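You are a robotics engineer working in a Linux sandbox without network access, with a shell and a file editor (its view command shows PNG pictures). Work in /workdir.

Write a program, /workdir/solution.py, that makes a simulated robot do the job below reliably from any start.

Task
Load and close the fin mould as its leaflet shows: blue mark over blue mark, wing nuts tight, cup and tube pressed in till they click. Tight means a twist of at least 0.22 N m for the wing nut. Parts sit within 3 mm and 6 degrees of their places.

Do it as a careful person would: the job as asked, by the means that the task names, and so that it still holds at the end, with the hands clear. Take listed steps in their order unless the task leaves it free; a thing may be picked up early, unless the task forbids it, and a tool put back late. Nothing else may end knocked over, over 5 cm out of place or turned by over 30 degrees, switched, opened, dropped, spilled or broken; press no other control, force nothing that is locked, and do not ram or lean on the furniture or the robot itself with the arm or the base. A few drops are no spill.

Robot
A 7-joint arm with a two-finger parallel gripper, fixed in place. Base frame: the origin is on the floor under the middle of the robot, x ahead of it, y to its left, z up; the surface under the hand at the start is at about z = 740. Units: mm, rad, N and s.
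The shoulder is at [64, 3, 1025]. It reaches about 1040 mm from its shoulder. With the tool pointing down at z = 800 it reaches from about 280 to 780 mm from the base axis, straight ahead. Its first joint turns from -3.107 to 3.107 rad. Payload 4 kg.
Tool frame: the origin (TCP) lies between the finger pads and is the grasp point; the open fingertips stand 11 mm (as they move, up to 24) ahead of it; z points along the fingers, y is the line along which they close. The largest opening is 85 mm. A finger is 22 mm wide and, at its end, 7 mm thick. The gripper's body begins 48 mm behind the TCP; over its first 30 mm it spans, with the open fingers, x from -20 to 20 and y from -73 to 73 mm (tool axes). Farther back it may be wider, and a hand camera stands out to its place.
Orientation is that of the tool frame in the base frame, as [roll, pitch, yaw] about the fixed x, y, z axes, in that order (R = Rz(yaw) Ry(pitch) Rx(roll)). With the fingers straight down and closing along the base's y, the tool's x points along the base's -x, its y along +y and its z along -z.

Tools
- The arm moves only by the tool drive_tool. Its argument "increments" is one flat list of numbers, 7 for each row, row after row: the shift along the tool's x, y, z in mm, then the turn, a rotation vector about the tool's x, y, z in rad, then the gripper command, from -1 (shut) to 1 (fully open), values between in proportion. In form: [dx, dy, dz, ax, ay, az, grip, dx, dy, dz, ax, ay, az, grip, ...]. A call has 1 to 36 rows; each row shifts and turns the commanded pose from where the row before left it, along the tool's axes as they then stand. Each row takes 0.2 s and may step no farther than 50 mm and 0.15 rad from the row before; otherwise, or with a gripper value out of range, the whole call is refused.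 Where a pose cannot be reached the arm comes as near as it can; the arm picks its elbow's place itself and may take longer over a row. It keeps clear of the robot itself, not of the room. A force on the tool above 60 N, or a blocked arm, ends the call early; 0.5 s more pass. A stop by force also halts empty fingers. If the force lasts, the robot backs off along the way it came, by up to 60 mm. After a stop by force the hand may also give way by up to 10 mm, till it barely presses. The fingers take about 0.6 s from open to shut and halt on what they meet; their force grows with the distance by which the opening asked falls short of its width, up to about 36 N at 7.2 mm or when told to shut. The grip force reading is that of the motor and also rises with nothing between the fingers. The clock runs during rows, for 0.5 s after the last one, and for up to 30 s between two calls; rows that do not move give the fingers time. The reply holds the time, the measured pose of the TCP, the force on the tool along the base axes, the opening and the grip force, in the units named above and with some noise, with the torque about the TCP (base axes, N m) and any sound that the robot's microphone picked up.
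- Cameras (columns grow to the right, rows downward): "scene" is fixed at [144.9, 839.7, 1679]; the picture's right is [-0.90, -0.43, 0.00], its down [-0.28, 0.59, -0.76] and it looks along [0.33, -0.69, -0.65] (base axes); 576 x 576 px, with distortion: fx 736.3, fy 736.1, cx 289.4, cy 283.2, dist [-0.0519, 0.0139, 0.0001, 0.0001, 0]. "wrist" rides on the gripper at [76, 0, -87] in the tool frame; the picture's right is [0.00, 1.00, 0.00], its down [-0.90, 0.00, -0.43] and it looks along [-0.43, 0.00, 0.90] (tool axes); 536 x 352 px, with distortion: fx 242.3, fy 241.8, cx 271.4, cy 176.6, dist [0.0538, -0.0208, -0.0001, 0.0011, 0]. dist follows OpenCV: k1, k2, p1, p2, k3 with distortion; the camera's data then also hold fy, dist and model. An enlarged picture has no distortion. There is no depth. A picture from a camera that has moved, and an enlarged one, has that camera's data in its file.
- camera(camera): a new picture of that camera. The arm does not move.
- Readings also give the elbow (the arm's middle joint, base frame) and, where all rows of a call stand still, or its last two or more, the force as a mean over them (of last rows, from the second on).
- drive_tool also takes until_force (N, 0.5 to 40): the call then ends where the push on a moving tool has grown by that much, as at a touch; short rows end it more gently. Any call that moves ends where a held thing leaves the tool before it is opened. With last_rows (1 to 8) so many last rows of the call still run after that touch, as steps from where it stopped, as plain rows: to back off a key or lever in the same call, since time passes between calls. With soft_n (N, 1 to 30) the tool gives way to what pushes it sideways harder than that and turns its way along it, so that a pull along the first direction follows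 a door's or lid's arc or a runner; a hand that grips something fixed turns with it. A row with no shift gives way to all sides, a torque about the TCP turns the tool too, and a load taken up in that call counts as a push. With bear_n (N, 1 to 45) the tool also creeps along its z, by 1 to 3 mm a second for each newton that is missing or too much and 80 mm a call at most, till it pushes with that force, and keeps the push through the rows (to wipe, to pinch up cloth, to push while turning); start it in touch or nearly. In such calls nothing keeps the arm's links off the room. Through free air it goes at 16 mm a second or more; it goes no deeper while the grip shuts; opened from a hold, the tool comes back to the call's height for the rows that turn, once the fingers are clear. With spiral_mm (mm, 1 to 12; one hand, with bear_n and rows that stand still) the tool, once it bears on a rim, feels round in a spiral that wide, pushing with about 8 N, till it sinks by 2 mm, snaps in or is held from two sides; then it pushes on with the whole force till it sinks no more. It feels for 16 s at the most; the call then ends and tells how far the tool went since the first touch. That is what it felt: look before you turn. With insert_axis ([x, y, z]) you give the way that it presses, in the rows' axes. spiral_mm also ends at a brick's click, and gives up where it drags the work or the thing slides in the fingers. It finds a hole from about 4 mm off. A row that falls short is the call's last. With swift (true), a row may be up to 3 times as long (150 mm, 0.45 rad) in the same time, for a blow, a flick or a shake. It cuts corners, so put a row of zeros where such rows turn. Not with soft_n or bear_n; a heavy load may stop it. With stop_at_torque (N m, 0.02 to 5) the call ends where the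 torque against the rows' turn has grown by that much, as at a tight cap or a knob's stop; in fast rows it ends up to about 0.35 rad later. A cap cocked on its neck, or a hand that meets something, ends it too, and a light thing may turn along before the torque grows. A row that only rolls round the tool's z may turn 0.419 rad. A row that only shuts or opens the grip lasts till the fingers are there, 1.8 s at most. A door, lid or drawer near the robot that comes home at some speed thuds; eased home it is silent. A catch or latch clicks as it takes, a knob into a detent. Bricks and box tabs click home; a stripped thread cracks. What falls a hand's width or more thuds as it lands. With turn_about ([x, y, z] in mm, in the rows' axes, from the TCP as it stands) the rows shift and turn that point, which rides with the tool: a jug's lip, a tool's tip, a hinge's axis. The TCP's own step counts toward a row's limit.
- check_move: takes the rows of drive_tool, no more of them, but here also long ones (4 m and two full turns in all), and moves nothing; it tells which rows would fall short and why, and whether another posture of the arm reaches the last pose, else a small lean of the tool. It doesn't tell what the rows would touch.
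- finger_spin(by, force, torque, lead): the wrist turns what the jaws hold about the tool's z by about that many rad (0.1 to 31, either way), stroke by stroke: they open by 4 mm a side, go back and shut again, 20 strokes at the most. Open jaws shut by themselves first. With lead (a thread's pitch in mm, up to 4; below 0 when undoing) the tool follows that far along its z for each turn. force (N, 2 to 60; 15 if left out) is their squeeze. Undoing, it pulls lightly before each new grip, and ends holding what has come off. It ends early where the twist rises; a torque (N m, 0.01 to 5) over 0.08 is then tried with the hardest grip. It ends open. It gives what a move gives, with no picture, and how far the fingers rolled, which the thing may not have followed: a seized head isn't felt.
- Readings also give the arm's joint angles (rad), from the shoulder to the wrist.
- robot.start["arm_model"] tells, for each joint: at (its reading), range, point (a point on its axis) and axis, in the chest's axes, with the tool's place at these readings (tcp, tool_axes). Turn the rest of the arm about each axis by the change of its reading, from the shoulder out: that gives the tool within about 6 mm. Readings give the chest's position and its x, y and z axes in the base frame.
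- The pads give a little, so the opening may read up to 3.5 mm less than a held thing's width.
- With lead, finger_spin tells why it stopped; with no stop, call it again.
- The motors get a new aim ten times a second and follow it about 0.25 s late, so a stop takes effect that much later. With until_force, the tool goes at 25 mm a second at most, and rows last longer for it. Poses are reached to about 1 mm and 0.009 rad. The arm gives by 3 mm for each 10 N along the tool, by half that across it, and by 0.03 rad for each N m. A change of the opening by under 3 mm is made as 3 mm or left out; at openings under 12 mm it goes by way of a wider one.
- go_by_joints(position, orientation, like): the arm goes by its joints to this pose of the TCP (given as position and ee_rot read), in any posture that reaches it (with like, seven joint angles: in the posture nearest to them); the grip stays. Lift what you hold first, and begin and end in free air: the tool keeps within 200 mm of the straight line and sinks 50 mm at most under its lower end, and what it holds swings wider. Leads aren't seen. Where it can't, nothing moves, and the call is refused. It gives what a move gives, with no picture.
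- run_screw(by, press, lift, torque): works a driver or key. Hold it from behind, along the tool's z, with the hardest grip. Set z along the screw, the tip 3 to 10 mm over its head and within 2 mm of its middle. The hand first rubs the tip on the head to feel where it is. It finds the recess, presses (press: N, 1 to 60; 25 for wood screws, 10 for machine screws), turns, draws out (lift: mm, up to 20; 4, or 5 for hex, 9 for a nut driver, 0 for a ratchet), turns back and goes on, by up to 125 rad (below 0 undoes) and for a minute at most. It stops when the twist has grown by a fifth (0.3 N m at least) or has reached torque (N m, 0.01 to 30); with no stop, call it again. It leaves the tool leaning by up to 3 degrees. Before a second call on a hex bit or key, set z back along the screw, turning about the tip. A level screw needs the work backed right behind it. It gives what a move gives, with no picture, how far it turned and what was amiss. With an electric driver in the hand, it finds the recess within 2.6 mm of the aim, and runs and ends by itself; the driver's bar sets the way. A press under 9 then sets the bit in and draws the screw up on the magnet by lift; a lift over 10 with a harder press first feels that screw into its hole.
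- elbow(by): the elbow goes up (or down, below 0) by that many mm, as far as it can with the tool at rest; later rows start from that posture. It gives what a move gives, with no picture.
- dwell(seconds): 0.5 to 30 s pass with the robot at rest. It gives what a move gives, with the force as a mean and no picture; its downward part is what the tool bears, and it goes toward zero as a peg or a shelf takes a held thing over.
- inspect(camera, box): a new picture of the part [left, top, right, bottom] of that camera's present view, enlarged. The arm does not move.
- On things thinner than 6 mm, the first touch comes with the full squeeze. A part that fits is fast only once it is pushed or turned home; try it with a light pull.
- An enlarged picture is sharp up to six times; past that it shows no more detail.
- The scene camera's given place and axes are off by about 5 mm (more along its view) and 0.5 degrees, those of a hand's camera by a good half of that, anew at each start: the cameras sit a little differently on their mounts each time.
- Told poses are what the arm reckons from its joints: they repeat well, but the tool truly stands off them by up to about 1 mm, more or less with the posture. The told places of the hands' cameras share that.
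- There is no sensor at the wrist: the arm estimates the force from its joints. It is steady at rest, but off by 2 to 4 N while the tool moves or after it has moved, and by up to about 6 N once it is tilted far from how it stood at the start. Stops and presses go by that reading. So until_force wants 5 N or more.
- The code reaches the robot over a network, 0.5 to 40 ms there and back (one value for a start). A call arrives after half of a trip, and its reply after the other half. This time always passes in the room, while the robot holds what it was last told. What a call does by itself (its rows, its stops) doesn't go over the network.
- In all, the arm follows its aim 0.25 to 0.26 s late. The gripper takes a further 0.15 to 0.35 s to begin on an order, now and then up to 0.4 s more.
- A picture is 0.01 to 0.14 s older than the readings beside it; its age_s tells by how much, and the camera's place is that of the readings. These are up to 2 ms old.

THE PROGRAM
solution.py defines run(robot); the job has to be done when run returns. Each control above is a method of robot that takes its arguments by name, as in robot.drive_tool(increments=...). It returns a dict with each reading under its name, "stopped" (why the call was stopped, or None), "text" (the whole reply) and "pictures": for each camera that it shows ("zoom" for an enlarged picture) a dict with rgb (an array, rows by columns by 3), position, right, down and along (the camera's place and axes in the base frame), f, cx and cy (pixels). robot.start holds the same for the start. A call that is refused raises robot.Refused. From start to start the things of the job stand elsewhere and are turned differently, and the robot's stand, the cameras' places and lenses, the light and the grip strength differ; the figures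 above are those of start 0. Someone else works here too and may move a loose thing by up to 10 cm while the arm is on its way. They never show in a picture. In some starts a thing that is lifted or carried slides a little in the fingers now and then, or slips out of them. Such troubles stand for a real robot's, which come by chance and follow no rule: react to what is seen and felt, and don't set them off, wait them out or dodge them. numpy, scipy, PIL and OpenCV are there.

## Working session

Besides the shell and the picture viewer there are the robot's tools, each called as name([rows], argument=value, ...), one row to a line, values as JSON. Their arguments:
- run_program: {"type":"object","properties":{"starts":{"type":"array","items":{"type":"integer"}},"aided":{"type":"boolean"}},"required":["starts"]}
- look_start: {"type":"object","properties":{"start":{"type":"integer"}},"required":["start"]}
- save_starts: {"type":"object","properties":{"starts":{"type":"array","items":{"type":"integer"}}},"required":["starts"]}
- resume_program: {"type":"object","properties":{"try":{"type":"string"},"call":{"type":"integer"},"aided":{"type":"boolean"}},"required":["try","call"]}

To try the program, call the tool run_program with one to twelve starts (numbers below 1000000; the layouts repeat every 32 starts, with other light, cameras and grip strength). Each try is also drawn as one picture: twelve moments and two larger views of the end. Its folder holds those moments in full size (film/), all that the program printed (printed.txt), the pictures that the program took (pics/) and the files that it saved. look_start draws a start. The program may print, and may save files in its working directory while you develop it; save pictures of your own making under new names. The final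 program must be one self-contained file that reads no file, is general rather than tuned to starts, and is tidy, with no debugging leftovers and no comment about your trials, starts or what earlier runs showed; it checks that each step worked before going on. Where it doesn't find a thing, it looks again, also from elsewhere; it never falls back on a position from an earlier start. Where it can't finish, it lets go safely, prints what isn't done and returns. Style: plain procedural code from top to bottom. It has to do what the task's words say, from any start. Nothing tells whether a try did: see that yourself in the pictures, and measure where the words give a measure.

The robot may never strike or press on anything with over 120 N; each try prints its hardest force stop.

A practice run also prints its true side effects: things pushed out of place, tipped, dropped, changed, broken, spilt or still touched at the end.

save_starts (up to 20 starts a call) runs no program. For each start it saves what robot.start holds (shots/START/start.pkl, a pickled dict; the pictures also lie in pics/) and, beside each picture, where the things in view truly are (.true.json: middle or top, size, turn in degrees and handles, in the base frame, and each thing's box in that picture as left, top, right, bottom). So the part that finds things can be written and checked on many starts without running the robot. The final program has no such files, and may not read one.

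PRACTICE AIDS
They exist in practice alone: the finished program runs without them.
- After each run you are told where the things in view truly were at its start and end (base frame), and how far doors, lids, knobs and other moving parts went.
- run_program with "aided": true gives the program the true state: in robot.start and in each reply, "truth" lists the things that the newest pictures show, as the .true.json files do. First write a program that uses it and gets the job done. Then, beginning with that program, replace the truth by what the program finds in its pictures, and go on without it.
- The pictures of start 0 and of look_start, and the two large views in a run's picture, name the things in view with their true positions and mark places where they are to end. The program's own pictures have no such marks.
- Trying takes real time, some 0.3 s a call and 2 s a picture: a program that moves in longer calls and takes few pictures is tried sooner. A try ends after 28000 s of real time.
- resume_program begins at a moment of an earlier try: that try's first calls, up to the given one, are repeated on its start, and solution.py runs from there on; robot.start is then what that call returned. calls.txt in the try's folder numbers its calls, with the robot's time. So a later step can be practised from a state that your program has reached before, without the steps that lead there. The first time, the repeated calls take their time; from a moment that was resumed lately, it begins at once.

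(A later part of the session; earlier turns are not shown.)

```bash
cd /workdir && cat src/b_shapes.py src/c_fit.py
```

```text
# ---------------------------------------------------------------- shapes

def shape(solids, marks=(), spacing=2.0):
    """A thing as convex solids and closed lines on their faces."""
    corners = np.vstack(solids)
    planes = [np.unique(ConvexHull(solid).equations.round(4), axis=0) for solid in solids]
    middle = (corners.min(0) + corners.max(0)) / 2
    return Bag(solids=solids, marks=[along(mark, spacing) for mark in marks], planes=planes,
               spacing=spacing, corners=corners, middle=middle, radius=norm(corners - middle).max())


DOWEL_HOLES = [(-90, 36), (90, 36)]
STUDS = [(-94, -8), (94, -8)]
PINS = [(-47, 12), (-47, -14)]
CUP_HOLE = (-50, -8)
VENT = (52, 13)
FACE, FLOOR, LID = 34.0, 25.5, 52.0    # over the bench: the base's face, its cavity, the top's face
BLUE_MARK = (-60, -30), (-52, -41)
FIN = [(-18, 28.9), (108.5, 26.5), (114, 17.8), (104.2, 2.2), (78.8, -13.8), (37.5, -26), (-18, -29)]
WING = [(7, 2.5), (15.6, 7), (21.1, 14.8), (19.6, 21.2), (14.8, 21.5), (7, 11)]
PLATE, FLANGE = ((-109.8, 109.8), (-54.8, 54.8)), ((-122, 122), (-73, 73))
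HANDLE = (-23.5, 29.2), (-9, 9)


def stud_solids(foot):
    return [lathe((4, foot), (4, 59), (3.03, 60), x=x, y=y) for x, y in STUDS]


def pin_solids(foot):
    return [lathe((3, foot), (3, 36), (1.56, 39.4), x=x, y=y) for x, y in PINS]


def cavity_walls():
    """The base above the cavity's floor, as the piece beyond each side of the cavity."""
    plate = rectangle(*PLATE, 0)[:, :2].astype(np.float32)
    rim = np.array(FIN) + np.mean(PINS, 0)
    walls = []
    for a, b in zip(rim, np.roll(rim, -1, 0)):
        way = 300 * unit(b - a)
        beyond = np.float32([a - way, b + way, b + way + way[::-1] * (-1, 1), a - way + way[::-1] * (-1, 1)])
        outline = cv2.intersectConvexConvex(plate, beyond)[1][:, 0]
        walls.append(np.vstack([level(outline, FLOOR - 1), level(outline, FACE)]))
    return walls


def top_marks(z):
    return ([rectangle(*PLATE, z), rectangle(*BLUE_MARK, z)]
            + [circle(5.1, z - 0.4, *CUP_HOLE), circle(4.1, z - 0.4, *VENT)]
            + [circle(5.15, z - 1.1, x, y) for x, y in DOWEL_HOLES + STUDS])


SHAPES = {
    'base': shape(
        [block(*FLANGE, (0, 12)), block(*PLATE, (12, FACE))] + stud_solids(FACE) + pin_solids(FACE),
        [rectangle(*FLANGE, 12), rectangle(*PLATE, FACE), rectangle(*BLUE_MARK, FACE)]
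        + [circle(5.2, FACE - 0.8, x, y) for x, y in DOWEL_HOLES]
        + [circle(3.03, 60, x, y) for x, y in STUDS] + [circle(1.56, 39.4, x, y) for x, y in PINS], spacing=5),
    'hollow': shape(
        [block(*FLANGE, (0, 12)), block(*PLATE, (12, FLOOR))] + cavity_walls() + stud_solids(FACE) + pin_solids(FLOOR)),
    'closed': shape(
        [block(*FLANGE, (0, 12)), block(*PLATE, (12, LID)), block(*HANDLE, (LID, LID + 30))] + stud_solids(LID),
        [rectangle(*FLANGE, 12)] + top_marks(LID), spacing=5),
    'top': shape([block(*PLATE, (0, 18)), block(*HANDLE, (18, 48))], top_marks(18), spacing=5),
    'core': shape(
        [np.vstack([level(FIN, 0), level(FIN, 17)])],
        [circle(7.5, z, 0, y) for y in (-13, 13) for z in (0.9, 16.1)], spacing=4),
    'dowel': shape(
        [lathe((3.55, 0), (5, 4), (5, 32), (3.55, 36))], [circle(3.55, 0), circle(3.55, 36)], spacing=2.5),
    'bush': shape(
        [lathe((6.95, 0.4), (6.95, 16.6))], [circle(r, z) for r in (4.15, 6.5) for z in (0, 17)]),
    'nut': shape(
        [lathe((11.5, 0), (11.5, 2.6)), lathe((7.5, 2.6), (7.5, 10.8))]
        + [np.array([(side * x, y, z) for x, z in WING for y in (-1.5, 1.5)]) for side in (-1, 1)],
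        [circle(4.8, 11), circle(7.1, 11), circle(4.8, 0)]),
    'cup': shape(
        [lathe((15.2, 8), (16, 8.8), (16, 39.7), (15.7, 40)), lathe((4.4, 0), (4.85, 0.5), (4.85, 8))],
        [circle(13.7, 40), circle(3, 0)]),
    'tube': shape(
        [lathe((6.5, 8), (6.5, 49.5), (6, 50)), lathe((3.4, 0), (3.85, 0.5), (3.85, 8))],
        [circle(3.95, 50)], spacing=2.5),
    'block': shape(
        [block((-98, 98), (-24, 24), (0, 18))], [circle(5.5, 17.5, x) for x in (-73, -28, 74)], spacing=5),
}


def tip(width):
    """How far the fingertips stand ahead of the TCP at this opening."""
    return np.sqrt(57.15 ** 2 - (width / 2 - 5.5) ** 2) - 32.5


def hand_boxes(width):
    """The hand in the tool frame as boxes: fingers first, then its body, camera and wrist."""
    y, z = width / 2, tip(width)
    finger = [((-11, 11), (y, y + 7), (z - 38, z)),
              ((-8, 8), (y + 7, y + 14.5), (z - 38, z - 2)),
              ((-14, 14), (y + 7, y + 23), (z - 38, z - 22)),
              ((-19, 19), (min(y, 12), y + 32), (z - 65, z - 38))]
    other = [(xs, (-ys[1], -ys[0]), zs) for xs, ys, zs in finger]
    wide = max(y + 32, 64)
    return finger + other + [
        ((-20, 20), (-wide, wide), (-85, -48)), ((-38, 38), (-45, 45), (-140, -72)),
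        ((-46, 46), (-46, 46), (-360, -140)), ((63, 101), (-14, 14), (-118, -81)),
        ((40, 90), (-48, 48), (-170, -135)), ((-66, -38), (-20, 20), (-150, -95))]


# ---------------------------------------------------------------- pictures and fitting

OPPONENT = np.array([[0.33, 0.33, 0.33], [1.9, -1.9, 0], [0.95, 0.95, -1.9]], np.float32)


def make_view(picture, tool, width, held=()):
    """A picture with its camera, and with the fingers and held thing that hide parts of it."""
    fingers = shape([block(*box) + block(*[(-1, 1)] * 3) for box in hand_boxes(width)[:9]])
    return Bag(rgb=picture['rgb'], told=tool @ lens.nominal, f=picture['f'],
               centre=np.array([picture['cx'], picture['cy']]), size=np.array(picture['rgb'].shape[1::-1]),
               screens=[(fingers, tool), *held], masks={})


@lru_cache(14)
def tones(view):
    """Brightness as a share of the light round about, and two colour differences as shares of brightness."""
    image = cv2.GaussianBlur(cv2.transform(view.rgb.astype(np.float32), OPPONENT), (0, 0), 1.0)
    light = image[..., 0]
    return image / np.dstack([cv2.blur(light, (61, 61)) + 20, light + 25, light + 25])


def camera_of(view):
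    return view.told @ lens.mount


def project(view, points):
    seen = apply(inv(camera_of(view)), points)
    return view.centre + view.f * lens.scale * seen[..., :2] / np.maximum(seen[..., 2:], 1)


def cast(view, pixels, z):
    """Where the rays through these pixels meet the level z."""
    C = camera_of(view)
    flat = (np.asarray(pixels, float) - view.centre) / (view.f * lens.scale)
    rays = flat @ C[:3, :2].T + C[:3, 2]
    return C[:3, 3] + rays * (z - C[2, 3]) / rays[..., 2:]


def within(view, pixels, border=3):
    return ((pixels > border) & (pixels < view.size - 1 - border)).all(-1)


def pixels_per_mm(view, point):
    return view.f / max(apply(inv(view.told), point)[2], 50)


def sample(image, pixels):
    return cv2.remap(image, pixels.astype(np.float32), None, cv2.INTER_LINEAR, borderMode=cv2.BORDER_REPLICATE)


def hidden(eye, points, screens):
    """Which points lie behind or inside any solid of the screens."""
    gone = np.zeros(len(points), bool)
    for form, T in screens:
        back = inv(T)
        start, ends = apply(back, eye), apply(back, points)
        for planes in form.planes:
            a = planes[:, :3] @ start + planes[:, 3] + 0.15
            b = ends @ planes[:, :3].T + planes[:, 3] + 0.15
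            crossing = a / np.where(a == b, 1e-9, a - b)
            enter = np.where(a > b, crossing, 0).max(1)
            leave = np.where(a < b, crossing, 2).min(1)
            gone |= (enter < leave) & (norm(ends - start) * (1 - enter) > 2.5)
    return gone


def edges(form, T, view, screens=()):
    """Points on the edges that a shape at T shows in the view, and the edges' normals there."""
    eye = camera_of(view)[:3, 3]
    lines = list(form.marks)
    for solid in form.solids:
        hull = cv2.convexHull(project(view, apply(T, solid)).astype(np.float32), returnPoints=False)
        lines.append(along(solid[hull.ravel()], form.spacing))
    points = apply(T, np.vstack([line[0] for line in lines]))
    ways = np.vstack([line[1] for line in lines]) @ T[:3, :3].T
    pixels = project(view, points)
    normals = unit(project(view, points + 0.1 * ways) - pixels)[:, ::-1] * (1, -1)
    shown = within(view, pixels)
    shown[shown] = ~hidden(eye, points[shown], [(form, T), *view.screens, *screens])
    return points[shown], normals[shown]


@lru_cache(24)
def edge_field(view, blur):
    """Strength (0 to 1) and doubled direction of the colour edges, seen at this scale in pixels."""
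    smooth = cv2.GaussianBlur(tones(view), (0, 0), blur) if blur > 1 else tones(view)
    right, down = (cv2.Sobel(smooth, -1, *order, ksize=1, scale=blur / 2) for order in ((1, 0), (0, 1)))
    xx, yy, xy = (np.einsum('ijk,ijk->ij', a, b) for a, b in ((right, right), (down, down), (right, down)))
    return np.dstack([xx - yy, 2 * xy]) / (xx + yy + 0.025 ** 2)[..., None]


def agreement(form, T, views, shifts, blur, screens=()):
    """How well the pictures show the shape's edges (about 0 to 1), for each shift of T."""
    total, count = np.zeros(len(shifts)), 0
    for view in views:
        points, normals = edges(form, T, view, screens)
        if len(points):
            field = edge_field(view, max(1.0, round(2 * blur * pixels_per_mm(view, points[0])) / 2))
            doubled = np.stack([normals[:, 0] ** 2 - normals[:, 1] ** 2, 2 * normals.prod(1)], 1)
            total += np.einsum('spc,pc->s', sample(field, project(view, points + shifts[:, None])), doubled)
            count += len(points)
    return total / (count + 10)


def quality(form, T, views, screens=()):
    return agreement(form, T, views, np.zeros((1, 3)), 0.35, screens)[0]


def slide_search(form, guesses, views, reach, step, screens=()):
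    """Each guess, slid sideways to where it agrees best with the pictures; the best come first."""
    line = np.arange(-reach, reach + step / 2, step)
    shifts = block(line, line, [0])
    found = []
    for T in guesses:
        scores = agreement(form, T, views, shifts, 0.6 * step, screens) - 0.004 * norm(shifts)
        found.append((scores.max(), pose(shifts[scores.argmax()]) @ T))
    return [T for _, T in sorted(found, key=lambda item: -item[0])]


def snap(view, points, normals, window):
    """Offset in pixels from each point to the nearest strong edge along its normal, and a weight."""
    reach = max(window * pixels_per_mm(view, points[0]), 2.0)
    steps = np.linspace(-reach, reach, 2 * int(min(reach, 12) * 2) + 1)
    lines = project(view, points)[:, None] + steps[None, :, None] * normals[:, None]
    half = normals[:, None] * max(0.75, reach / 12)
    slope = norm(sample(tones(view), lines + half) - sample(tones(view), lines - half))
    peaks = (slope[:, 1:-1] >= slope[:, :-2]) & (slope[:, 1:-1] > slope[:, 2:])
    best = (peaks * np.sqrt(slope[:, 1:-1]) * np.exp(-(steps[1:-1] / reach) ** 2)).argmax(1)
    rows = np.arange(len(points))
    a, b, c = (slope[rows, best + k] for k in range(3))
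    offset = steps[best + 1] + (steps[1] - steps[0]) * (a - c) / np.minimum(2 * (a - 2 * b + c), -1e-6)
    return offset, peaks[rows, best] * b ** 2 / (b ** 2 + 0.06 ** 2)


def refine(form, T, views, leeway, windows=(2, 1.2, 0.7, 0.5), screens=(), axes=np.eye(3), calibrate=False):
    """Fit the pose T of a shape to the pictures.

    leeway tells how far it may be off along and about the axes.
    With calibrate, the camera's mount and focal length are fitted too.
    """
    pivot = pose(apply(T, form.middle))
    pivot[:3, :3] = np.transpose(axes)
    leeway = np.array([*leeway, *([4, 4, 4, 0.01, 0.01, 0.01, 0.01] if calibrate else [])]) + 1e-6
    mount, scale = lens.mount, lens.scale

    def motion(x):
        if calibrate:
            lens.mount, lens.scale = mount @ pose(x[6:9], x[9:12]), scale * (1 + x[12])
        return pivot @ pose(x[:3], x[3:6]) @ inv(pivot)

    x = np.zeros(len(leeway))
    for window in windows:
        M = motion(x)
        pairs = []
        for view in views:
            points, normals = edges(form, M @ T, view, screens)
            if len(points):
                offset, weight = snap(view, points, normals, window)
                goal = project(view, points) + offset[:, None] * normals
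                pairs.append((view, apply(inv(M), points), normals / pixels_per_mm(view, points[0]), goal, weight))
        if not pairs:
            break

        def misses(x):
            M = motion(x)
            return np.concatenate([((project(view, apply(M, points)) - goal) * normals).sum(1)
                                   for view, points, normals, goal, _ in pairs])

        weight = np.concatenate([pair[4] for pair in pairs])
        miss = misses(x)
        slopes = np.stack([misses(x + nudge) - miss for nudge in np.diag(leeway * 1e-3)], 1) * 1e3
        step = np.zeros(len(x))
        for _ in range(5):
            trust = weight / (1 + ((miss + slopes @ step) / (0.4 * window)) ** 2) / 0.6 ** 2
            step = -np.linalg.solve(slopes.T * trust @ slopes + np.eye(len(x)), slopes.T @ (trust * miss) + x / leeway)
        x = x + step * leeway
    return motion(x) @ T
```

```bash
cd /workdir && cat src/d_world.py src/f_look.py
```

```text
# ---------------------------------------------------------------- what stands where

MAP_CORNER, MAP_SIZE = np.array([50, -750]), np.array([1100, 1500])


def mould_kind():
    return 'closed' if any(step.kind == 'top' for step in world.done) else 'base'


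def seated():
    """The parts that sit in the mould, each as (shape, pose)."""
    return [(SHAPES[step.kind], world.mould @ step.seat) for step in world.done if step.kind != 'top']


def scenery(skip=None):
    """Everything known but the one thing to skip, each as (shape, pose)."""
    body = SHAPES['closed' if mould_kind() == 'closed' else 'hollow']
    mould = [] if world.mould is None else [(body, world.mould), *seated()]
    return mould + world.leaflet + world.obstacles + [(SHAPES[t.kind], t.T) for t in world.loose if t is not skip]


def around(T, form, skip=None):
    """The known things that are near enough to hide a part of this one."""
    middle = apply(T, form.middle)
    return [(other, at) for other, at in scenery(skip)
            if norm(apply(at, other.middle) - middle) < other.radius + form.radius + 40]


def height_map(things):
    """The height of the highest thing over each square millimetre of the bench."""
    heights = np.full(MAP_SIZE, BENCH, np.float32)
    for form, T in things:
        for solid, planes in zip(form.solids, form.planes):
            corners = apply(T, solid)
            outline = cv2.convexHull((corners[:, :2] - MAP_CORNER).round().astype(np.int32))[:, 0]
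            low = np.clip(outline.min(0), 0, MAP_SIZE - 1)
            inside = np.zeros(np.clip(outline.max(0) + 1, low + 1, MAP_SIZE) - low, np.uint8)
            cv2.fillConvexPoly(inside, np.ascontiguousarray((outline - low)[:, ::-1], np.int32), 1)
            cells = np.argwhere(inside) + low
            roofs = planes @ inv(T)
            roofs = roofs[roofs[:, 2] > 0.2]
            z = -((cells + MAP_CORNER) @ roofs[:, :2].T + roofs[:, 3]) / roofs[:, 2]
            z = np.clip(z.min(1), corners[:, 2].min(), corners[:, 2].max())
            heights[tuple(cells.T)] = np.maximum(heights[tuple(cells.T)], z)
    return heights


def widened(heights, margin):
    return cv2.dilate(heights, cv2.getStructuringElement(cv2.MORPH_ELLIPSE, (2 * margin + 1,) * 2))


def height_at(heights, points):
    cells = np.clip((points[..., :2] - MAP_CORNER + 0.5).astype(int), 0, MAP_SIZE - 1)
    return heights[cells[..., 0], cells[..., 1]]


def headroom(heights, poses, points):
    """For each pose, how far the points that ride on it could sink before they meet something."""
    batches = (apply(some, points) for some in np.array_split(poses, len(poses) * len(points) // 100000 + 1))
    return np.concatenate([(placed[..., 2] - height_at(heights, placed)).min(-1) for placed in batches])


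# ---------------------------------------------------------------- finding things

def turns(count, tilt=np.eye(4), full=2 * np.pi):
    return [spin(full * i / count) @ tilt for i in range(count)]


def flips(*angles):
    return [spin(angle + half) for angle in angles for half in (0, np.pi)]


def tipped(count, *tilts, full=2 * np.pi):
    return [way for tilt in tilts for way in turns(count, lean(tilt), full)]


def propped(*angles):
    """The ways of a flat part that rests with one side on something."""
    tilts = [pose(turn=side * np.array(turn)) for side in (-1, 1)
             for turn in ((0.15, 0, 0), (0.35, 0, 0), (0, 0.1, 0), (0, 0.22, 0))]
    return [flip @ tilt for flip in flips(*angles) for tilt in tilts]


def looks(count, colour, areas, anchor, least, *rests):
    """count: how many the job has. colour, areas (square mm), anchor: the patch that gives one away, and where on
    it that lies. least: the quality that a true fit has. rests: groups of ways that it rests, the usual one first.
    """
    return Bag(count=count, colour=colour, areas=areas, anchor=anchor, least=least, rests=rests)


SQUARE = (-0.05, 0, 0.05)
NUT_ON_SIDE = pose(turn=(2.06, 0, 0))
LOOKS = {
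    'base': looks(1, 'blue', (150, 800), (-45, -46.5, FACE), 0.55, flips(*SQUARE)),
    'closed': looks(1, 'blue', (150, 800), (-45, -46.5, LID), 0.55, flips(*SQUARE)),
    'top': looks(1, 'blue', (150, 800), (-45, -46.5, 18), 0.58, flips(*SQUARE), propped(*SQUARE)),
    'core': looks(1, 'green', (3000, 9000), (37, 5, 17), 0.58, flips(*np.linspace(-0.25, 0, 6)),
                  propped(-0.2, -0.12, -0.04)),
    'cup': looks(1, 'red', (400, 2200), (0, 0, 22), 0.6, tipped(24, 1.35, 1.57, 1.8), turns(1), tipped(1, np.pi),
                 tipped(16, 0.65, 1, 2.4)),
    'tube': looks(1, 'grey', (40, 1100), (0, 0, 38), 0.5, turns(1), tipped(36, np.pi / 2),
                  tipped(18, 0.3, 0.65, 1.1, 2.05)),
    'nut': looks(2, 'grey', (90, 1000), (0, 0, 7), 0.42, turns(12, full=np.pi), turns(24, NUT_ON_SIDE),
                 tipped(18, 0.82) + tipped(9, np.pi, full=np.pi),
                 [turn @ pose(turn=(tilt, 0, 0)) for turn in turns(16) for tilt in (0.5, 1.1, 1.6, 2.6)]),
    'bush': looks(2, 'brass', (25, 420), (0, 0, 15), 0.52, turns(1), tipped(12, np.pi / 2, full=np.pi),
                  tipped(12, 0.7)),
    'dowel': looks(2, 'grey', (14, 420), (0, 0, 35), 0.44, turns(1), tipped(18, np.pi / 2, full=np.pi),
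                   tipped(14, 0.5, 1.1)),
}


def colour_mask(view, colour):
    if not view.masks:
        logs = np.log(cv2.GaussianBlur(view.rgb.astype(np.float32), (0, 0), 0.8) + 8)
        a, b = logs[..., 0] - logs[..., 1], logs[..., 1] - logs[..., 2]
        ground = cv2.medianBlur(np.clip(128 + 100 * (a + b), 0, 255).astype(np.uint8), 81) / 100 - 1.28
        pale = (abs(a) < 0.1) & (abs(b) < 0.14)
        view.masks.update(blue=(a < -0.3) & (b < -0.33), green=(a < -0.07) & (b > 0.13),
                          red=(a > 0.62) & (b < a - 0.45), brass=(b > 0.42) & (b > a + 0.3),
                          pale=pale, grey=pale & (abs(a + b - ground) > 0.11))
    return cv2.morphologyEx(view.masks[colour].astype(np.uint8), cv2.MORPH_OPEN, np.ones((2, 2), np.uint8))


def patches(views, colour, smallest, largest):
    """Patches of a colour on the bench; those seen most steeply come first."""
    found = []
    for view in views:
        for contour in cv2.findContours(colour_mask(view, colour), cv2.RETR_EXTERNAL, cv2.CHAIN_APPROX_NONE)[0]:
            outline = cast(view, contour[:, 0], BENCH)
            moments = cv2.moments(cv2.convexHull(outline[:, :2].astype(np.float32)))
            if smallest < moments['m00'] < largest:
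                place = np.array([moments['m10'] / moments['m00'], moments['m01'] / moments['m00'], BENCH])
                found.append(Bag(view=view, outline=outline, place=place, pixel=project(view, place),
                                 way=np.arctan2(2 * moments['mu11'], moments['mu20'] - moments['mu02']) / 2))
    return sorted(found, key=lambda patch: norm(patch.place - patch.view.told[:3, 3]))


def filling(kind, T, views):
    """How much more of its colour the pictures show inside the thing's outline than just outside."""
    shares = []
    for view in views:
        pixels = project(view, apply(T, SHAPES[kind].corners))
        if within(view, pixels).all():
            outline = along(cv2.convexHull(pixels.astype(np.float32))[:, 0], 2)[0]
            rings = outline.mean(0) + np.multiply.outer((0.3, 0.6, 1.6), outline - outline.mean(0))
            shares.append(sample(colour_mask(view, LOOKS[kind].colour), rings).mean(1) @ (0.5, 0.5, -1))
    return np.mean(shares or [0])


def find_leaflet(views):
    """The leaflet, as a wedge that leans back from the first long sharp border of its white."""
    points = np.zeros((0, 3))
    for patch in patches(views, 'pale', 3000, np.inf):
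        sharp = norm(sample(edge_field(patch.view, 1.5), project(patch.view, patch.outline)[None])[0]) > 0.6
        points = np.vstack([points, patch.outline[sharp]])
    points = points[(points[:, 0] > 550) & (abs(points[:, 1] - 50) < 400)]
    lines = []
    for angle in np.arange(-0.6, 0.6, 0.015):
        local = apply(spin(-angle), points)
        for offset in np.unique(local[:, 0] // 4) * 4:
            run = np.unique(local[abs(local[:, 0] - offset) < 4, 1] // 5) * 5
            if len(run) >= 16:
                run = max((run[(run >= first) & (run < first + 430)] for first in run), key=len)
                lines.append(Bag(length=len(run), angle=angle, offset=offset, ends=np.percentile(run, (2, 98))))
    if not lines:
        return []
    longest = max(lines, key=lambda line: line.length)
    foot = min((line for line in lines if line.angle == longest.angle and line.length > 0.6 * longest.length),
               key=lambda line: line.offset)
    spare = max(15, 435 - np.ptp(foot.ends))
    wedge = [(x, y, z) for x, z in ((0, 0), (0, 8), (125, 270), (200, 0)) for y in foot.ends + (-spare, spare)]
    return [(shape([np.array(wedge)]), spin(foot.angle) @ pose((foot.offset, 0, BENCH)))]


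def rested(form, turn, floor):
    """The shape, turned so, with its lowest point on that floor."""
    return pose((0, 0, floor - apply(turn, form.corners)[:, 2].min())) @ turn


def upright(T):
    return T[2, 2] > 0.999


def best_fit(kind, guesses, views, reach, step, screens=(), slack=0.0):
    """The best of the guesses, fitted to the pictures, and its quality."""
    form = SHAPES[kind]
    middle = apply(guesses[0], form.middle)
    views = [v for v in views if within(v, project(v, middle), -0.5 * form.radius * pixels_per_mm(v, middle))]
    corners = apply(guesses[0], form.corners)
    views.sort(key=lambda view: norm(middle - view.told[:3, 3]) - 500 * within(view, project(view, corners)).mean())
    pair = views[:1] + [view for view in views if norm(view.told[:3, 3] - views[0].told[:3, 3]) > 20][:1]
    fits = []
    for T in slide_search(form, guesses, pair, reach, step, screens)[:6 if kind == 'cup' else 3]:
        plumb = upright(T) and not (kind in ('core', 'top') and slack > 2)
        leeway = (3, 3, slack, 0, 0, 0.1) if plumb else (3, 3, 2 + slack, 0.1, 0.1, 0.1)
        windows = (6, 4, 2, 1.2, 0.8) if form.radius > 50 else (2.5, 1.5, 1, 0.6)
        T = refine(form, T, views, leeway, windows, screens)
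        sunk = max(0, BENCH - 2 - apply(T, form.corners)[:, 2].min()) if world.first_views or not upright(T) else 0
        fits.append((quality(form, T, views, screens) - 0.05 * sunk, T))
    return max(fits, key=lambda fit: fit[0])


def covered(patch, flat_too):
    """Whether a known thing explains the patch. Large flat ones may be left out, since parts can lie on them."""
    things = [(Bag(planes=[planes for solid, planes in zip(form.solids, form.planes)
                           if flat_too or np.ptp(solid, axis=0).max() < 60]), T) for form, T in scenery()]
    return hidden(camera_of(patch.view)[:3, 3], patch.place[None], things + world.leaflet)[0]


def floors_under(patch, heights, rise):
    """The levels on which a thing may rest whose point, so high over them, shows in the patch."""
    levels = BENCH + np.array([0, 12, 17.5, FLOOR, FACE, LID])[:, None]
    spots = cast(patch.view, patch.pixel, levels + rise)
    near = height_at(heights, spots[:, None] + block((-4, 4), (-4, 4), [0]))
    return {BENCH, *levels[(abs(near - levels) < 2).any(1), 0]}


def search(kind, views, ways, floor=None, slack=0.0):
    """(quality, pose) of all that may be such a thing on that floor, or else on whatever is under it."""
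    sort, form = LOOKS[kind], SHAPES[kind]
    anchor = sort.anchor if upright(ways[0]) or form.radius > 50 else form.middle
    reach, step = (21, 3) if form.radius > 50 else (7.5, 1.5)
    heights = height_map(scenery())
    found, tried = [], []
    for patch in patches(views, sort.colour, *sort.areas):
        if covered(patch, floor == BENCH):
            continue
        rests = [rested(form, spin(patch.way) @ way, 0) for way in ways]
        for level in [floor] if floor else floors_under(patch, heights, apply(rests[0], anchor)[2]):
            points = [apply(T, anchor) for T in rests]
            spots = [cast(patch.view, patch.pixel, level + point[2]) for point in points]
            if spots[0][0] > 260 and all(norm(spots[0] - other) > 5 for other in tried):
                tried.append(spots[0])
                guesses = [pose(spot - point) @ T for spot, point, T in zip(spots, points, rests)]
                found.append(best_fit(kind, guesses, views, reach, step, around(guesses[0], form), slack))
    return [fit for fit in found if fit[0] > 0.25]


# ---------------------------------------------------------------- looking

def photo(box, with_load=True):
    picture = arm.robot.inspect(camera='wrist', box=[float(edge) for edge in box])['pictures']['zoom']
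    held = [(SHAPES[arm.held.kind], arm.tool @ arm.held.T)] if arm.held and with_load else []
    return make_view(picture, arm.tool, arm.width, held)


def look(point, radius, with_load=True):
    """An enlarged picture of what lies within the radius of the point."""
    seen = apply(inv(arm.tool @ lens.nominal @ lens.mount), point)
    depth = max(seen[2], 40)
    half = lens.size / 2 * np.clip(2 * radius * lens.f / depth / lens.size[1], 1 / 6, 1)
    middle = np.clip(lens.centre + lens.f * seen[:2] / depth, half, lens.size - half)
    return photo([*(middle - half), *(middle + half)], with_load)


def look_twice(point, radius, distance):
    """Pictures of the point from two sides."""
    set_opening(85)
    views = []
    for side in (-55, 55):
        travel(vantage(point, (side, -20, distance)))
        views.append(look(point, radius))
    return views


def scan():
    """Overlapping pictures of the whole bench; each scan looks from other places than the one before."""
    world.scans += 1
    heading, x = ((np.pi / 2, 550), (-np.pi / 2, 535), (np.pi / 2, 510))[(world.scans - 1) % 3]
    jaws(85)
    rows = np.linspace(-460, 460, 9)
    views = []
    for y in rows[::-1] if arm.tool[1, 3] > 0 else rows:
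        travel(pose((x - 30 * (abs(y) > 400), y, BENCH + 250)) @ spin(heading) @ DOWN)
        for left in (0, 0.245, 0.49):
            views.append(photo(np.array([left, 0.05, left + 0.51, 0.56]) * np.tile(lens.size, 2)))
    return views


def fit_mould(views, screens=()):
    """Fit the mould's pose anew, since it slides easily; tell whether the pictures bear it out."""
    form, screens = SHAPES[mould_kind()], [*screens, *seated()]
    guesses = [world.mould @ spin(angle) for angle in (0, -0.02, 0.02, -0.04, 0.04)]
    T = slide_search(form, guesses, views, 7.5, 1.5, screens)[0]
    T = refine(form, T, views, (2, 2, 0, 0, 0, 0.02), screens=screens)
    good = quality(form, T, views, screens) > 0.42
    if good:
        world.mould = T
    return good


def find_mould(views):
    if world.mould is not None and fit_mould(views):
        return
    world.mould = None
    sort = LOOKS[mould_kind()]
    score, T = max(search(mould_kind(), views, sort.rests[0], BENCH, 5), key=lambda fit: fit[0], default=(0, None))
    if score < sort.least:
        raise Trouble('the mould is not to be seen')
    world.mould = raised(T, BENCH - T[2, 3])


def calibrate(views):
    """Fit the camera's mount to pictures of the mould from several sides and heights."""
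    middle = world.mould[:3, 3]
    heading = bearing(middle - arm.shoulder)
    views = list(views)
    for angle, end in ((2.2, -1), (0.8, 1), (-0.8, -1), (-2.2, 1)):
        point = apply(world.mould, (70 * end, 0, FACE))
        travel(raised(pose(point), 70) @ spin(heading + angle) @ DOWN)
        views += [look(point, 50), look(middle, 110)]
    for windows in ((8, 6, 4, 3, 2), (1.5, 1, 0.7)):
        world.mould = refine(SHAPES['base'], world.mould, views, (5, 5, 0, 0, 0, 0.05), windows, calibrate=True)
    if quality(SHAPES['base'], world.mould, views) < 0.55:
        raise Trouble('the camera does not agree with the mould')


def usual_floor(kind):
    return BENCH + 10 * (kind == 'tube')


def middle_of(thing):
    return apply(thing.T, SHAPES[thing.kind].middle)


def doubts(thing):
    """How often a thing at this spot has turned out not to be there."""
    return sum(norm(middle_of(thing) - spot) < 12 for spot in world.mirages)


def recheck(thing, views, reach, slack=0.0):
    """Fit a loose thing to fresh pictures; it may have been moved."""
    form = SHAPES[thing.kind]
    middle, screens = middle_of(thing), around(thing.T, form, thing)
    angles = np.linspace(-0.5, 0.5, 7) if reach > 2 and (thing.kind == 'nut' or not upright(thing.T)) else [0]
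    levels = slack * (np.arange(-3, 4) if len(angles) == 1 else np.arange(-1, 2))
    guesses = [raised(about(middle, spin(angle)) @ thing.T, z) for angle in angles for z in np.unique(levels)]
    _, T = best_fit(thing.kind, guesses, views, reach, 0.75, screens, slack)
    colourless = form.radius < 50 and not upright(T) and filling(thing.kind, T, views) < 0.2
    if min(quality(form, T, [view], screens) for view in views) < LOOKS[thing.kind].least - 0.08 + 0.12 * colourless:
        world.mirages.append(middle)
        raise Trouble(f'the {thing.kind} is not where it was')
    thing.T = T


def examine(thing):
    """Measure a thing from two sides unless it stands as it was laid out; give the pictures."""
    radius = SHAPES[thing.kind].radius
    if upright(thing.T) and not thing.moved:
        return []
    views = look_twice(middle_of(thing), radius + 14, 175 + radius / 2)
    recheck(thing, views, 6, 3)
    return views


def borne_out(thing):
    try:
        examine(thing)
    except Trouble:
        return False
    return True


def collect(kind, views):
    """Note the things of this kind that are still missing.

    After the first survey they may have fallen anywhere. Then what was not there at first, and lies near the
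    last mishap, is the more likely.
    """
    sort, form = LOOKS[kind], SHAPES[kind]
    missing = sort.count - sum(thing.kind == kind for thing in world.loose + world.done)
    if missing < 1:
        return
    fits = [(0.1, *fit) for fit in search(kind, views, sort.rests[0], usual_floor(kind))]
    for ways in sort.rests if world.first_views else ():
        leaning = ways is sort.rests[-1] and form.radius < 50
        fits += [(-0.1 * leaning, *fit) for fit in search(kind, views, ways, slack=1)]
    heights = height_map(scenery())
    ranked = []
    for bonus, score, T in fits:
        thing = Bag(kind=kind, T=T, moved=bool(world.first_views))
        news, odds = 0.5 * filling(kind, T, views), bonus - 0.2 * doubts(thing)
        if world.first_views:
            news -= 0.5 * filling(kind, T, world.first_views) + 0.7 * max(0, quality(form, T, world.first_views))
            odds -= 0.0004 * norm(middle_of(thing) - world.mishap)
        buried = height_at(heights, middle_of(thing)) > middle_of(thing)[2] + 5
        if score + (0 if bonus > 0 else news) > sort.least and not buried:
            ranked.append((score + news + odds, thing))
    tried = []
    for _, thing in sorted(ranked, key=lambda fit: -fit[0]):
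        apart = all(norm(middle_of(other) - middle_of(thing)) > 10 for other in world.loose + tried)
        if missing and apart and len(tried) < 5:
            tried.append(thing)
            if not world.first_views or borne_out(thing):
                world.loose.append(thing)
                missing -= 1


def find_block(views):
    """The drilled block is found by the tube that stands in it."""
    for thing in list(world.loose):
        if thing.kind == 'tube' and upright(thing.T) and abs(thing.T[2, 3] - usual_floor('tube')) < 2:
            guesses = [raised(thing.T, -10) @ turn @ pose((-18, 0, 0)) for turn in turns(90)]
            score, T = best_fit('block', guesses, views, 3, 3)
            if score > 0.35:
                world.loose.append(Bag(kind='block', T=T))


def survey():
    """Look over the whole bench and note afresh where everything is."""
    views = scan()
    world.leaflet = find_leaflet(views)
    known, world.loose = world.loose, []
    find_mould(views)
    if not world.first_views:
        collect('top', views)
        calibrate(views)
        world.loose = []
    for thing in known:
        screens = around(thing.T, SHAPES[thing.kind])
        score, thing.T = best_fit(thing.kind, [thing.T], views, 3, 1.5, screens)
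        if score > (LOOKS[thing.kind].least - 0.05 if thing.kind in LOOKS else 0.3) and not doubts(thing):
            world.loose.append(thing)
    for kind in ('top', 'core', 'cup', 'tube', 'nut', 'bush', 'dowel'):
        collect(kind, views)
        if kind == 'tube' and all(thing.kind != 'block' for thing in world.loose):
            find_block(views)
    world.first_views = world.first_views or views
```

```bash
cd /workdir && cat dev/trace.py; cat tr.sh; cat dev/collect.py; cat dev/drops.py; ls runs | tail -40
```

```text
# ================================================================ DEV TRACE (not part of the final program)
import pickle, time, traceback, builtins
np.set_printoptions(suppress=True, linewidth=220, precision=2)
_depth = [0]; _views = []; _shots = [0]
_tracefile = open('trace.txt', 'w')
def _say(*a): builtins.print(f"{arm.reply['clock']:6.1f}" + '  ' * _depth[0], *a, file=_tracefile, flush=True)
def print(*a):
    _say('>>', *a)
    if 'is in place' not in a[0]: builtins.print(f"{arm.reply['clock']:.0f}", *a)
def _short(v):
    if isinstance(v, np.ndarray) and v.shape == (4, 4):
        return f"[{v[0,3]:.1f},{v[1,3]:.1f},{v[2,3]:.1f} h{np.degrees(bearing(v[:3,0])):.0f} t{np.degrees(np.arccos(min(1,abs(v[2,2])))):.1f}]"
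    if isinstance(v, Bag):
        if hasattr(v, 'cost') and not hasattr(v, 'grip'): return 'NOWAY'
        if hasattr(v, 'cost'): return f"way(c{v.cost:.2f} w{v.width} o{v.opening} pick{_short(v.start@v.grip)} place{_short(v.goal@v.grip)})"
        return getattr(v, 'kind', 'bag') + (_short(v.T) if hasattr(v, 'T') else '')
    if isinstance(v, (float, np.floating)): return f'{v:.2f}'
    if isinstance(v, (list, tuple, np.ndarray)): return '..'
    return str(v)
def _wrap(name, after=None):
    f = globals()[name]
    def g(*a, **k):
        head = name + '(' + ','.join(_short(x) for x in a) + ')'
        _depth[0] += 1
        try: r = f(*a, **k)
        finally: _depth[0] -= 1
        _say(head, '->', _short(r), after(r, *a) if after else '')
        return r
    globals()[name] = g
def _state(*a):
    r = arm.reply
    return f"{_short(arm.tool)} F{r['contact_force']} Tz{r['ft_torque'][2]} w{arm.width} q{np.round(r['joint angles'],1)[[2,5,6]]}" + (' CLICK' if arm.clicked else '')
_quality = quality; _lastq = [None]; _qs = []
def quality(form, T, views, screens=()):
    q = _quality(form, T, views, screens); _lastq[0] = (form, T, views, screens, q); _qs.append(q); return q
def _overlay(tag, form=None, T=None):
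    f, t, views, screens, q = _lastq[0]
    form, T = form or f, t if T is None else T
    v = views[-1]; im = np.ascontiguousarray(v.rgb[:, :, ::-1]).astype(np.uint8)
    P, N = edges(form, T, v, screens)
    for u in project(v, P) if len(P) else []: cv2.circle(im, (int(u[0] * 16), int(u[1] * 16)), 12, (0, 255, 0), -1, cv2.LINE_AA, 4)
    q = _quality(form, T, [v], screens); _shots[0] += 1
    cv2.putText(im, f"{_shots[0]} {tag} t{arm.reply['clock']:.0f} q{q:.2f}", (4, 16), 0, .55, (255, 255, 0), 1, cv2.LINE_AA)
    cv2.imwrite(f'o{_shots[0]:03d}_{tag}.jpg', im)
    return f'q{q:.2f} n{len(P)} #{_shots[0]}'
def _failing(name):
    f = globals()[name]
    def g(*a, **k):
        try: return f(*a, **k)
        except Trouble:
            _say(name, 'FAILED', _overlay(name + '_failed')); raise
    globals()[name] = g
_failing('recheck'); _failing('measure_load')
_wrap('recheck', lambda r, t, *a: _overlay('recheck'))
_wrap('measure_load', lambda r, *a: f"{arm.held.T[:3,3]} z{arm.held.T[:3,2]} x{arm.held.T[:3,0]} w{arm.width} " + _overlay('load', None, arm.tool @ arm.held.T))
_wrap('fit_mould', lambda r, *a: _short(world.mould) + ' ' + _overlay('mould'))
_wrap('find_in_seat', lambda r, s: (f'dz {r[2,3]-BENCH-s.seat[2,3]:.1f} proud {proud(s,r):.1f} ' if r is not None else '') + _overlay('seat', None, r))
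_wrap('aim'); _wrap('unwind'); _wrap('calibrate', lambda *a: f'{lens.mount[:3,3]} {np.degrees(turn_of(lens.mount))} {lens.scale:.4f}')
_wrap('survey', lambda *a: ' '.join(_short(t) for t in world.loose) + ' leaflet ' + ' '.join(_short(T) for f, T in world.leaflet))
_wrap('plan_move', lambda r, *a: '' if r.direct else 'VIA'); _wrap('shove', lambda *a: _state()); _wrap('put_down')
_wrap('lower', lambda *a: _state())
_wrap('sink', lambda r, s, *a: f'left {way_left(s):.1f}')
for _n in ('start_thread', 'twist_felt', 'tighten', 'press', 'take'): _wrap(_n, _state)
_note = note; _detail = open('detail.txt', 'w'); _named = set('take put_down travel glide settle lower jaws aim sink start_thread press tighten twist_felt let_go examine find_in_seat scan calibrate unwind clear_hand'.split())
def note(reply):
    _note(reply)
    _detail.write(f"{reply['clock']:6.1f} {'/'.join(f.name for f in traceback.extract_stack()[:-1] if f.name in _named)} {_state()} g{reply['gripper_force']} {(reply['stopped'] or '')[:60]}\n"); _detail.flush()
    odd = [l for l in reply['text'].splitlines() if l.split(':')[0] not in ('clock', 'position', 'ee_rot', 'contact_force', 'ft_torque', 'grip_width', 'gripper_force', 'joint angles', 'elbow', 'chest position', 'chest axes', 'mean force', "joints allow a turn about the tool's z of") and 'as much as was asked' not in l and reply['clock'] > 0]
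    if odd: _say('!!', ' | '.join(odd)[:200], _state())
_scan = scan; _scans = []
def scan():
    views = _scan()
    _scans.append([dict(rgb=v.rgb.astype(np.uint8), told=v.told, f=v.f, centre=v.centre, tool=v.screens[0][1]) for v in views])
    pickle.dump((_scans, lens.mount, lens.scale), open('scans.pkl', 'wb'))
    return views
_run = run
def run(robot):
    try: _run(robot)
    except Exception: builtins.print(traceback.format_exc())
    pickle.dump((_scans, lens.mount, lens.scale), open('scans.pkl', 'wb'))
#!/bin/bash
# tr.sh run t0 t1 [file] [width]
awk -v a=$2 -v b=$3 '$1>=a && $1<=b' /workdir/runs/$1/${4:-trace}.txt | cut -c1-${5:-200}


# ================================================================ DEV COLLECT (records pictures; logs truth when aided, never uses it)
NAMES = dict(dowel='steel dowel', bush='brass bush', core='green fin core', top='mould top', nut='wing nut', cup='red pouring cup', tube='white vent tube')
_log = []; _last_truth = [None]; _surveys = []
def _things(): return dict(mould=world.mould, done=[(s.kind, s.seat) for s in world.done], loose=[(t.kind, t.T) for t in world.loose], mirages=list(world.mirages), mishap=world.mishap)
def _record(pic, tag, truth):
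    _log.append(dict(png=cv2.imencode('.png', pic['rgb'])[1], pic={k: v for k, v in pic.items() if k != 'rgb'}, tool=arm.tool, width=arm.width, clock=arm.reply['clock'], tag=tag,
                     held=(arm.held.kind, arm.held.T) if arm.held else None, truth=truth, nominal=lens.nominal, lens=(lens.mount, lens.scale), joints=arm.reply['joint angles'], **_things()))
def photo(box, with_load=True):
    reply = arm.robot.inspect(camera='wrist', box=[float(edge) for edge in box])
    picture = reply['pictures']['zoom']; _last_truth[0] = reply.get('truth')
    names = [f.name for f in traceback.extract_stack()[:-1] if f.name[0] not in '_<' and f.name not in ('g', 'look', 'run', 'do_step')]
    if 'scan' not in names: _record(picture, '/'.join(names[-3:]), reply.get('truth'))
    held = [(SHAPES[arm.held.kind], arm.tool @ arm.held.T)] if arm.held and with_load else []
    return make_view(picture, arm.tool, arm.width, held)
_survey2 = survey
def survey():
    _surveys.append(_things()); _survey2()
_note2 = note
def note(reply):
    _note2(reply)
    if getattr(arm, 'held', None) and reply.get('truth'):
        c = [t for t in reply['truth'] if t['name'] == NAMES[arm.held.kind]]
        if c:
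            t = min(c, key=lambda t: norm(np.array(t['centre']) - arm.tool[:3, 3])); T = arm.tool @ arm.held.T
            _detail.write(f"{reply['clock']:6.1f}    TRUTH {arm.held.kind} in tool {apply(inv(arm.tool), t['centre'])} belief {apply(arm.held.T, SHAPES[arm.held.kind].middle)} tilt {t['tilt']} vs {np.degrees(np.arccos(np.clip(T[2,2],-1,1))):.0f} yaw {t['yaw']}\n")
_run2 = run
def run(robot):
    _run2(robot)
    pickle.dump(_log, open('log.pkl', 'wb')); pickle.dump(_surveys, open('surveys.pkl', 'wb'))


# ================================================================ DEV DROPS (fault injection: lets the part fall on its first carry)
import random
DROP_KINDS = dict(dowel=1, bush=1, core=1, top=1, nut=1, cup=1, tube=1)
_dropped = set(); _rng = [None]
_drive = drive
def drive(rows, **guards):
    k = len(world.done)
    if arm.held and not guards and len(rows) > 8 and k not in _dropped and traceback.extract_stack()[-2].name == 'travel':
        _dropped.add(k)
        _rng[0] = _rng[0] or random.Random(int(arm.robot.start['pictures']['wrist']['rgb'].sum()))
        if _rng[0].random() < DROP_KINDS[arm.held.kind]:
            n = _rng[0].randint(1, min(20, len(rows) - 3)); kind = arm.held.kind
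            wide = float(np.clip((arm.width + 6) / 42.5 - 1, -1, 1))
            inc = [float(v) for i, row in enumerate(rows[:n + 3]) for v in (*row, arm.grip if i < n else wide)]
            arm.held = None; arm.grip = wide
            note(arm.robot.drive_tool(increments=inc))
            r = arm.robot.dwell(seconds=2); note(r)
            r = arm.robot.camera(camera='scene')
            _say('DROP', kind, n, len(rows), _short(arm.tool), [(t['centre'], t['tilt']) for t in r.get('truth', []) if t['name'] == NAMES[kind]])
            raise Trouble(f'the {kind} was dropped')
    return _drive(rows, **guards)
SKIP_KINDS = ()
STOP_AFTER = 10
_do_step = do_step
def do_step(step):
    if step.kind in SKIP_KINDS or step.setbacks >= 4 or len(world.done) >= STOP_AFTER:
        if step.setbacks >= 4: print('GIVING UP ON', step.kind)
        if step.setbacks >= 4 and step.kind == 'top': step.setbacks = 99; raise Trouble('stop')
        world.done.append(step); return
    _do_step(step)
_collect = collect
def collect(kind, views):
    if LOOKS[kind].count > sum(thing.kind == kind for thing in world.loose + world.done): _collect(kind, views)
_wrap('borne_out')
020_start13
020_start15
020_start16
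020_start3
021_start10
021_start17
021_start19
021_start4
021_start5
021_start8
022_start11
022_start14
022_start15
022_start16
022_start3
022_start7
023_start11
023_start14
023_start15
023_start16
023_start3
023_start7
024_start10
024_start13
024_start17
024_start4
024_start5
024_start8
025_start10
025_start11
025_start12
025_start13
025_start14
025_start15
025_start3
025_start4
025_start5
025_start6
025_start7
025_start8
```

```bash
cd /workdir && cat runs/025_start12/printed.txt; ./tr.sh 025_start12 330 480 trace 230
```

```text
124 At the bush: the bush is not where it was
267 At the core: the core is not seen in the fingers
286 While putting back: the arm fell short of a pose
667 At the nut: the nut cannot be gripped where it is
728 At the nut: the nut cannot be gripped where it is
787 At the nut: the nut cannot be gripped where it is
852 At the nut: the nut cannot be gripped where it is
910 At the nut: the nut cannot be gripped where it is
1381 At the tube: the mould is not where it was
1383 While putting back: the tube slipped out of the fingers
1447 The mould is loaded and closed.
 357.4   recheck(nut[587.5,-223.9,740.0 h-24 t0.0],..,6,3) -> None q0.69 n141 #44
 357.4 survey() -> None top[660.3,288.9,740.0 h-2 t0.0] cup[750.6,-56.7,754.5 h-110 t88.5] tube[715.6,-171.9,750.0 h-8 t0.0] block[711.6,-151.9,740.0 h-78 t0.0] nut[650.4,75.5,740.0 h83 t0.0] core[489.8,-251.6,749.1 h38 t28.8] nut
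 360.7   fit_mould(..,..) -> True [555.5,-93.4,740.0 h-82 t0.0] q0.81 n451 #45
 360.7 find_in_seat(core) -> None q0.71 n116 #46
 364.5 recheck(core[489.8,-251.6,749.1 h38 t28.8],..,6,3) -> None q0.86 n133 #47
 364.5 plan_move(core[489.6,-251.5,749.2 h38 t29.0],..,False,0) -> way(c0.87 w56 o70 pick[497.7,-245.3,788.6 h-142 t29.0] place[551.9,-74.7,795.0 h98 t0.0]) 
 373.8   recheck(core[489.6,-251.5,749.2 h38 t29.0],..,1.50) -> None q0.86 n133 #48
 385.3   measure_load() -> None [27.77 -0.69 29.6 ] z[-0.  0. -1.] x[-1.  0.  0.] w55.5 q0.78 n87 #49
 387.1 take(core[489.6,-251.5,749.2 h38 t29.0],way(c0.87 w56 o70 pick[497.7,-245.3,788.6 h-142 t29.0] place[551.9,-74.7,795.0 h98 t0.0]),..) -> None [497.9,-245.4,842.7 h-142 t29.3] F[0.3, -0.8, 1.9] Tz0.1 w55.5 q[ 0.6  1.1 -0.9]
 398.0   measure_load() -> None [31.75 -0.7  30.9 ] z[-0.01  0.   -1.  ] x[-1.    0.    0.01] w55.2 q0.79 n91 #50
 398.0   fit_mould(..) -> True [555.5,-93.0,740.0 h-82 t0.0] q0.82 n278 #51
 400.0   measure_load() -> None [32.6  -0.56 30.06] z[-0.01  0.   -1.  ] x[-1.    0.    0.01] w55.2 q0.83 n93 #52
 400.0   fit_mould(..) -> True [555.0,-93.0,740.0 h-82 t0.0] q0.84 n263 #53
 403.9 aim(core,0,0) -> None 
 405.8   lower(20.45,6) -> False [553.5,-77.9,796.8 h98 t0.3] F[0.6, 2.5, 4.7] Tz0.38 w55.2 q[-0.1  0.8  1.8]
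 405.8 sink(core) -> True left 1.1
 411.3   fit_mould(..,..) -> True [555.5,-92.7,740.0 h-82 t0.0] q0.84 n395 #54
 411.3 find_in_seat(core) -> [548.1,-45.9,766.1 h-83 t1.6] dz 0.6 proud 1.5 q0.88 n116 #55
 411.3 >> The core is in place.
 411.3 plan_move(top[660.3,288.9,740.0 h-2 t0.0],..,False,0) -> way(c0.29 w18 o32 pick[662.3,288.9,788.5 h-2 t0.0] place[555.7,-94.7,822.5 h-82 t0.0]) 
 415.8   recheck(top[660.3,288.9,740.0 h-2 t0.0],..,6) -> None q0.85 n244 #56
 423.8   measure_load() -> None [-1.33 -0.25 48.32] z[-0. -0. -1.] x[ 1.  0. -0.] w18.0 q0.84 n178 #57
 425.1 take(top[660.3,288.9,740.0 h-2 t0.0],way(c0.29 w18 o32 pick[662.3,288.9,788.5 h-2 t0.0] place[555.7,-94.7,822.5 h-82 t0.0]),..) -> None [661.8,289.0,817.3 h-2 t0.1] F[0.3, -1.2, -4.1] Tz-0.07 w18.0 q[ 0.3  1.3 -0.3]
 430.7 fit_mould(..) -> True [556.2,-92.1,740.0 h-82 t0.0] q0.78 n240 #58
 433.1   measure_load() -> None [-1.37 -0.22 48.33] z[-0. -0. -1.] x[ 1.  0. -0.] w18.0 q0.84 n179 #59
 437.1 aim(top,0,0) -> None 
 439.6   lower(29.28,6) -> False [556.0,-93.3,822.5 h-82 t0.2] F[-0.2, -2.5, -2.7] Tz-0.08 w18.0 q[ 0.6  0.9 -0.8]
 439.6 sink(top) -> True left 0.2
 446.2   fit_mould(..,..) -> True [555.7,-92.8,740.0 h-82 t0.0] q0.79 n265 #60
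 446.2 find_in_seat(top) -> [556.4,-92.1,774.7 h-82 t0.4] dz 0.7 proud 1.3 q0.81 n438 #61
 446.2 >> The top is in place.
 446.2 plan_move(nut[650.4,75.5,740.0 h83 t0.0],..,True,0) -> way(c1.48 w15 o29 pick[650.4,75.5,769.1 h83 t0.0] place[535.1,-0.8,821.1 h113 t0.0]) 
 452.2   recheck(nut[650.4,75.5,740.0 h83 t0.0],..,6) -> None q0.64 n150 #62
 458.1   measure_load() -> None [ 0.23 -0.05 29.39] z[-0. -0. -1.] x[ 1.  0. -0.] w15.2 q0.65 n112 #63
 459.2 take(nut[650.4,75.5,740.0 h83 t0.0],way(c1.48 w15 o29 pick[650.4,75.5,769.1 h83 t0.0] place[535.1,-0.8,821.1 h113 t0.0]),..) -> None [649.4,75.1,792.5 h82 t0.1] F[0.6, -1.0, -0.8] Tz-0.1 w15.2 q[-0.1  1.   1.3]
 463.0   measure_load() -> None [ 0.3  -0.02 29.39] z[-0. -0. -1.] x[ 1.  0. -0.] w15.2 q0.60 n112 #64
 463.0   fit_mould(..) -> True [555.9,-92.8,740.0 h-82 t0.0] q0.71 n243 #65
 466.9 aim(nut,0,0) -> None 
 468.2   lower(8,6,2) -> True [535.5,-1.3,828.9 h113 t0.1] F[-0.2, -1.3, 3.6] Tz0.2 w15.2 q[-0.2  0.8  1.8]
```

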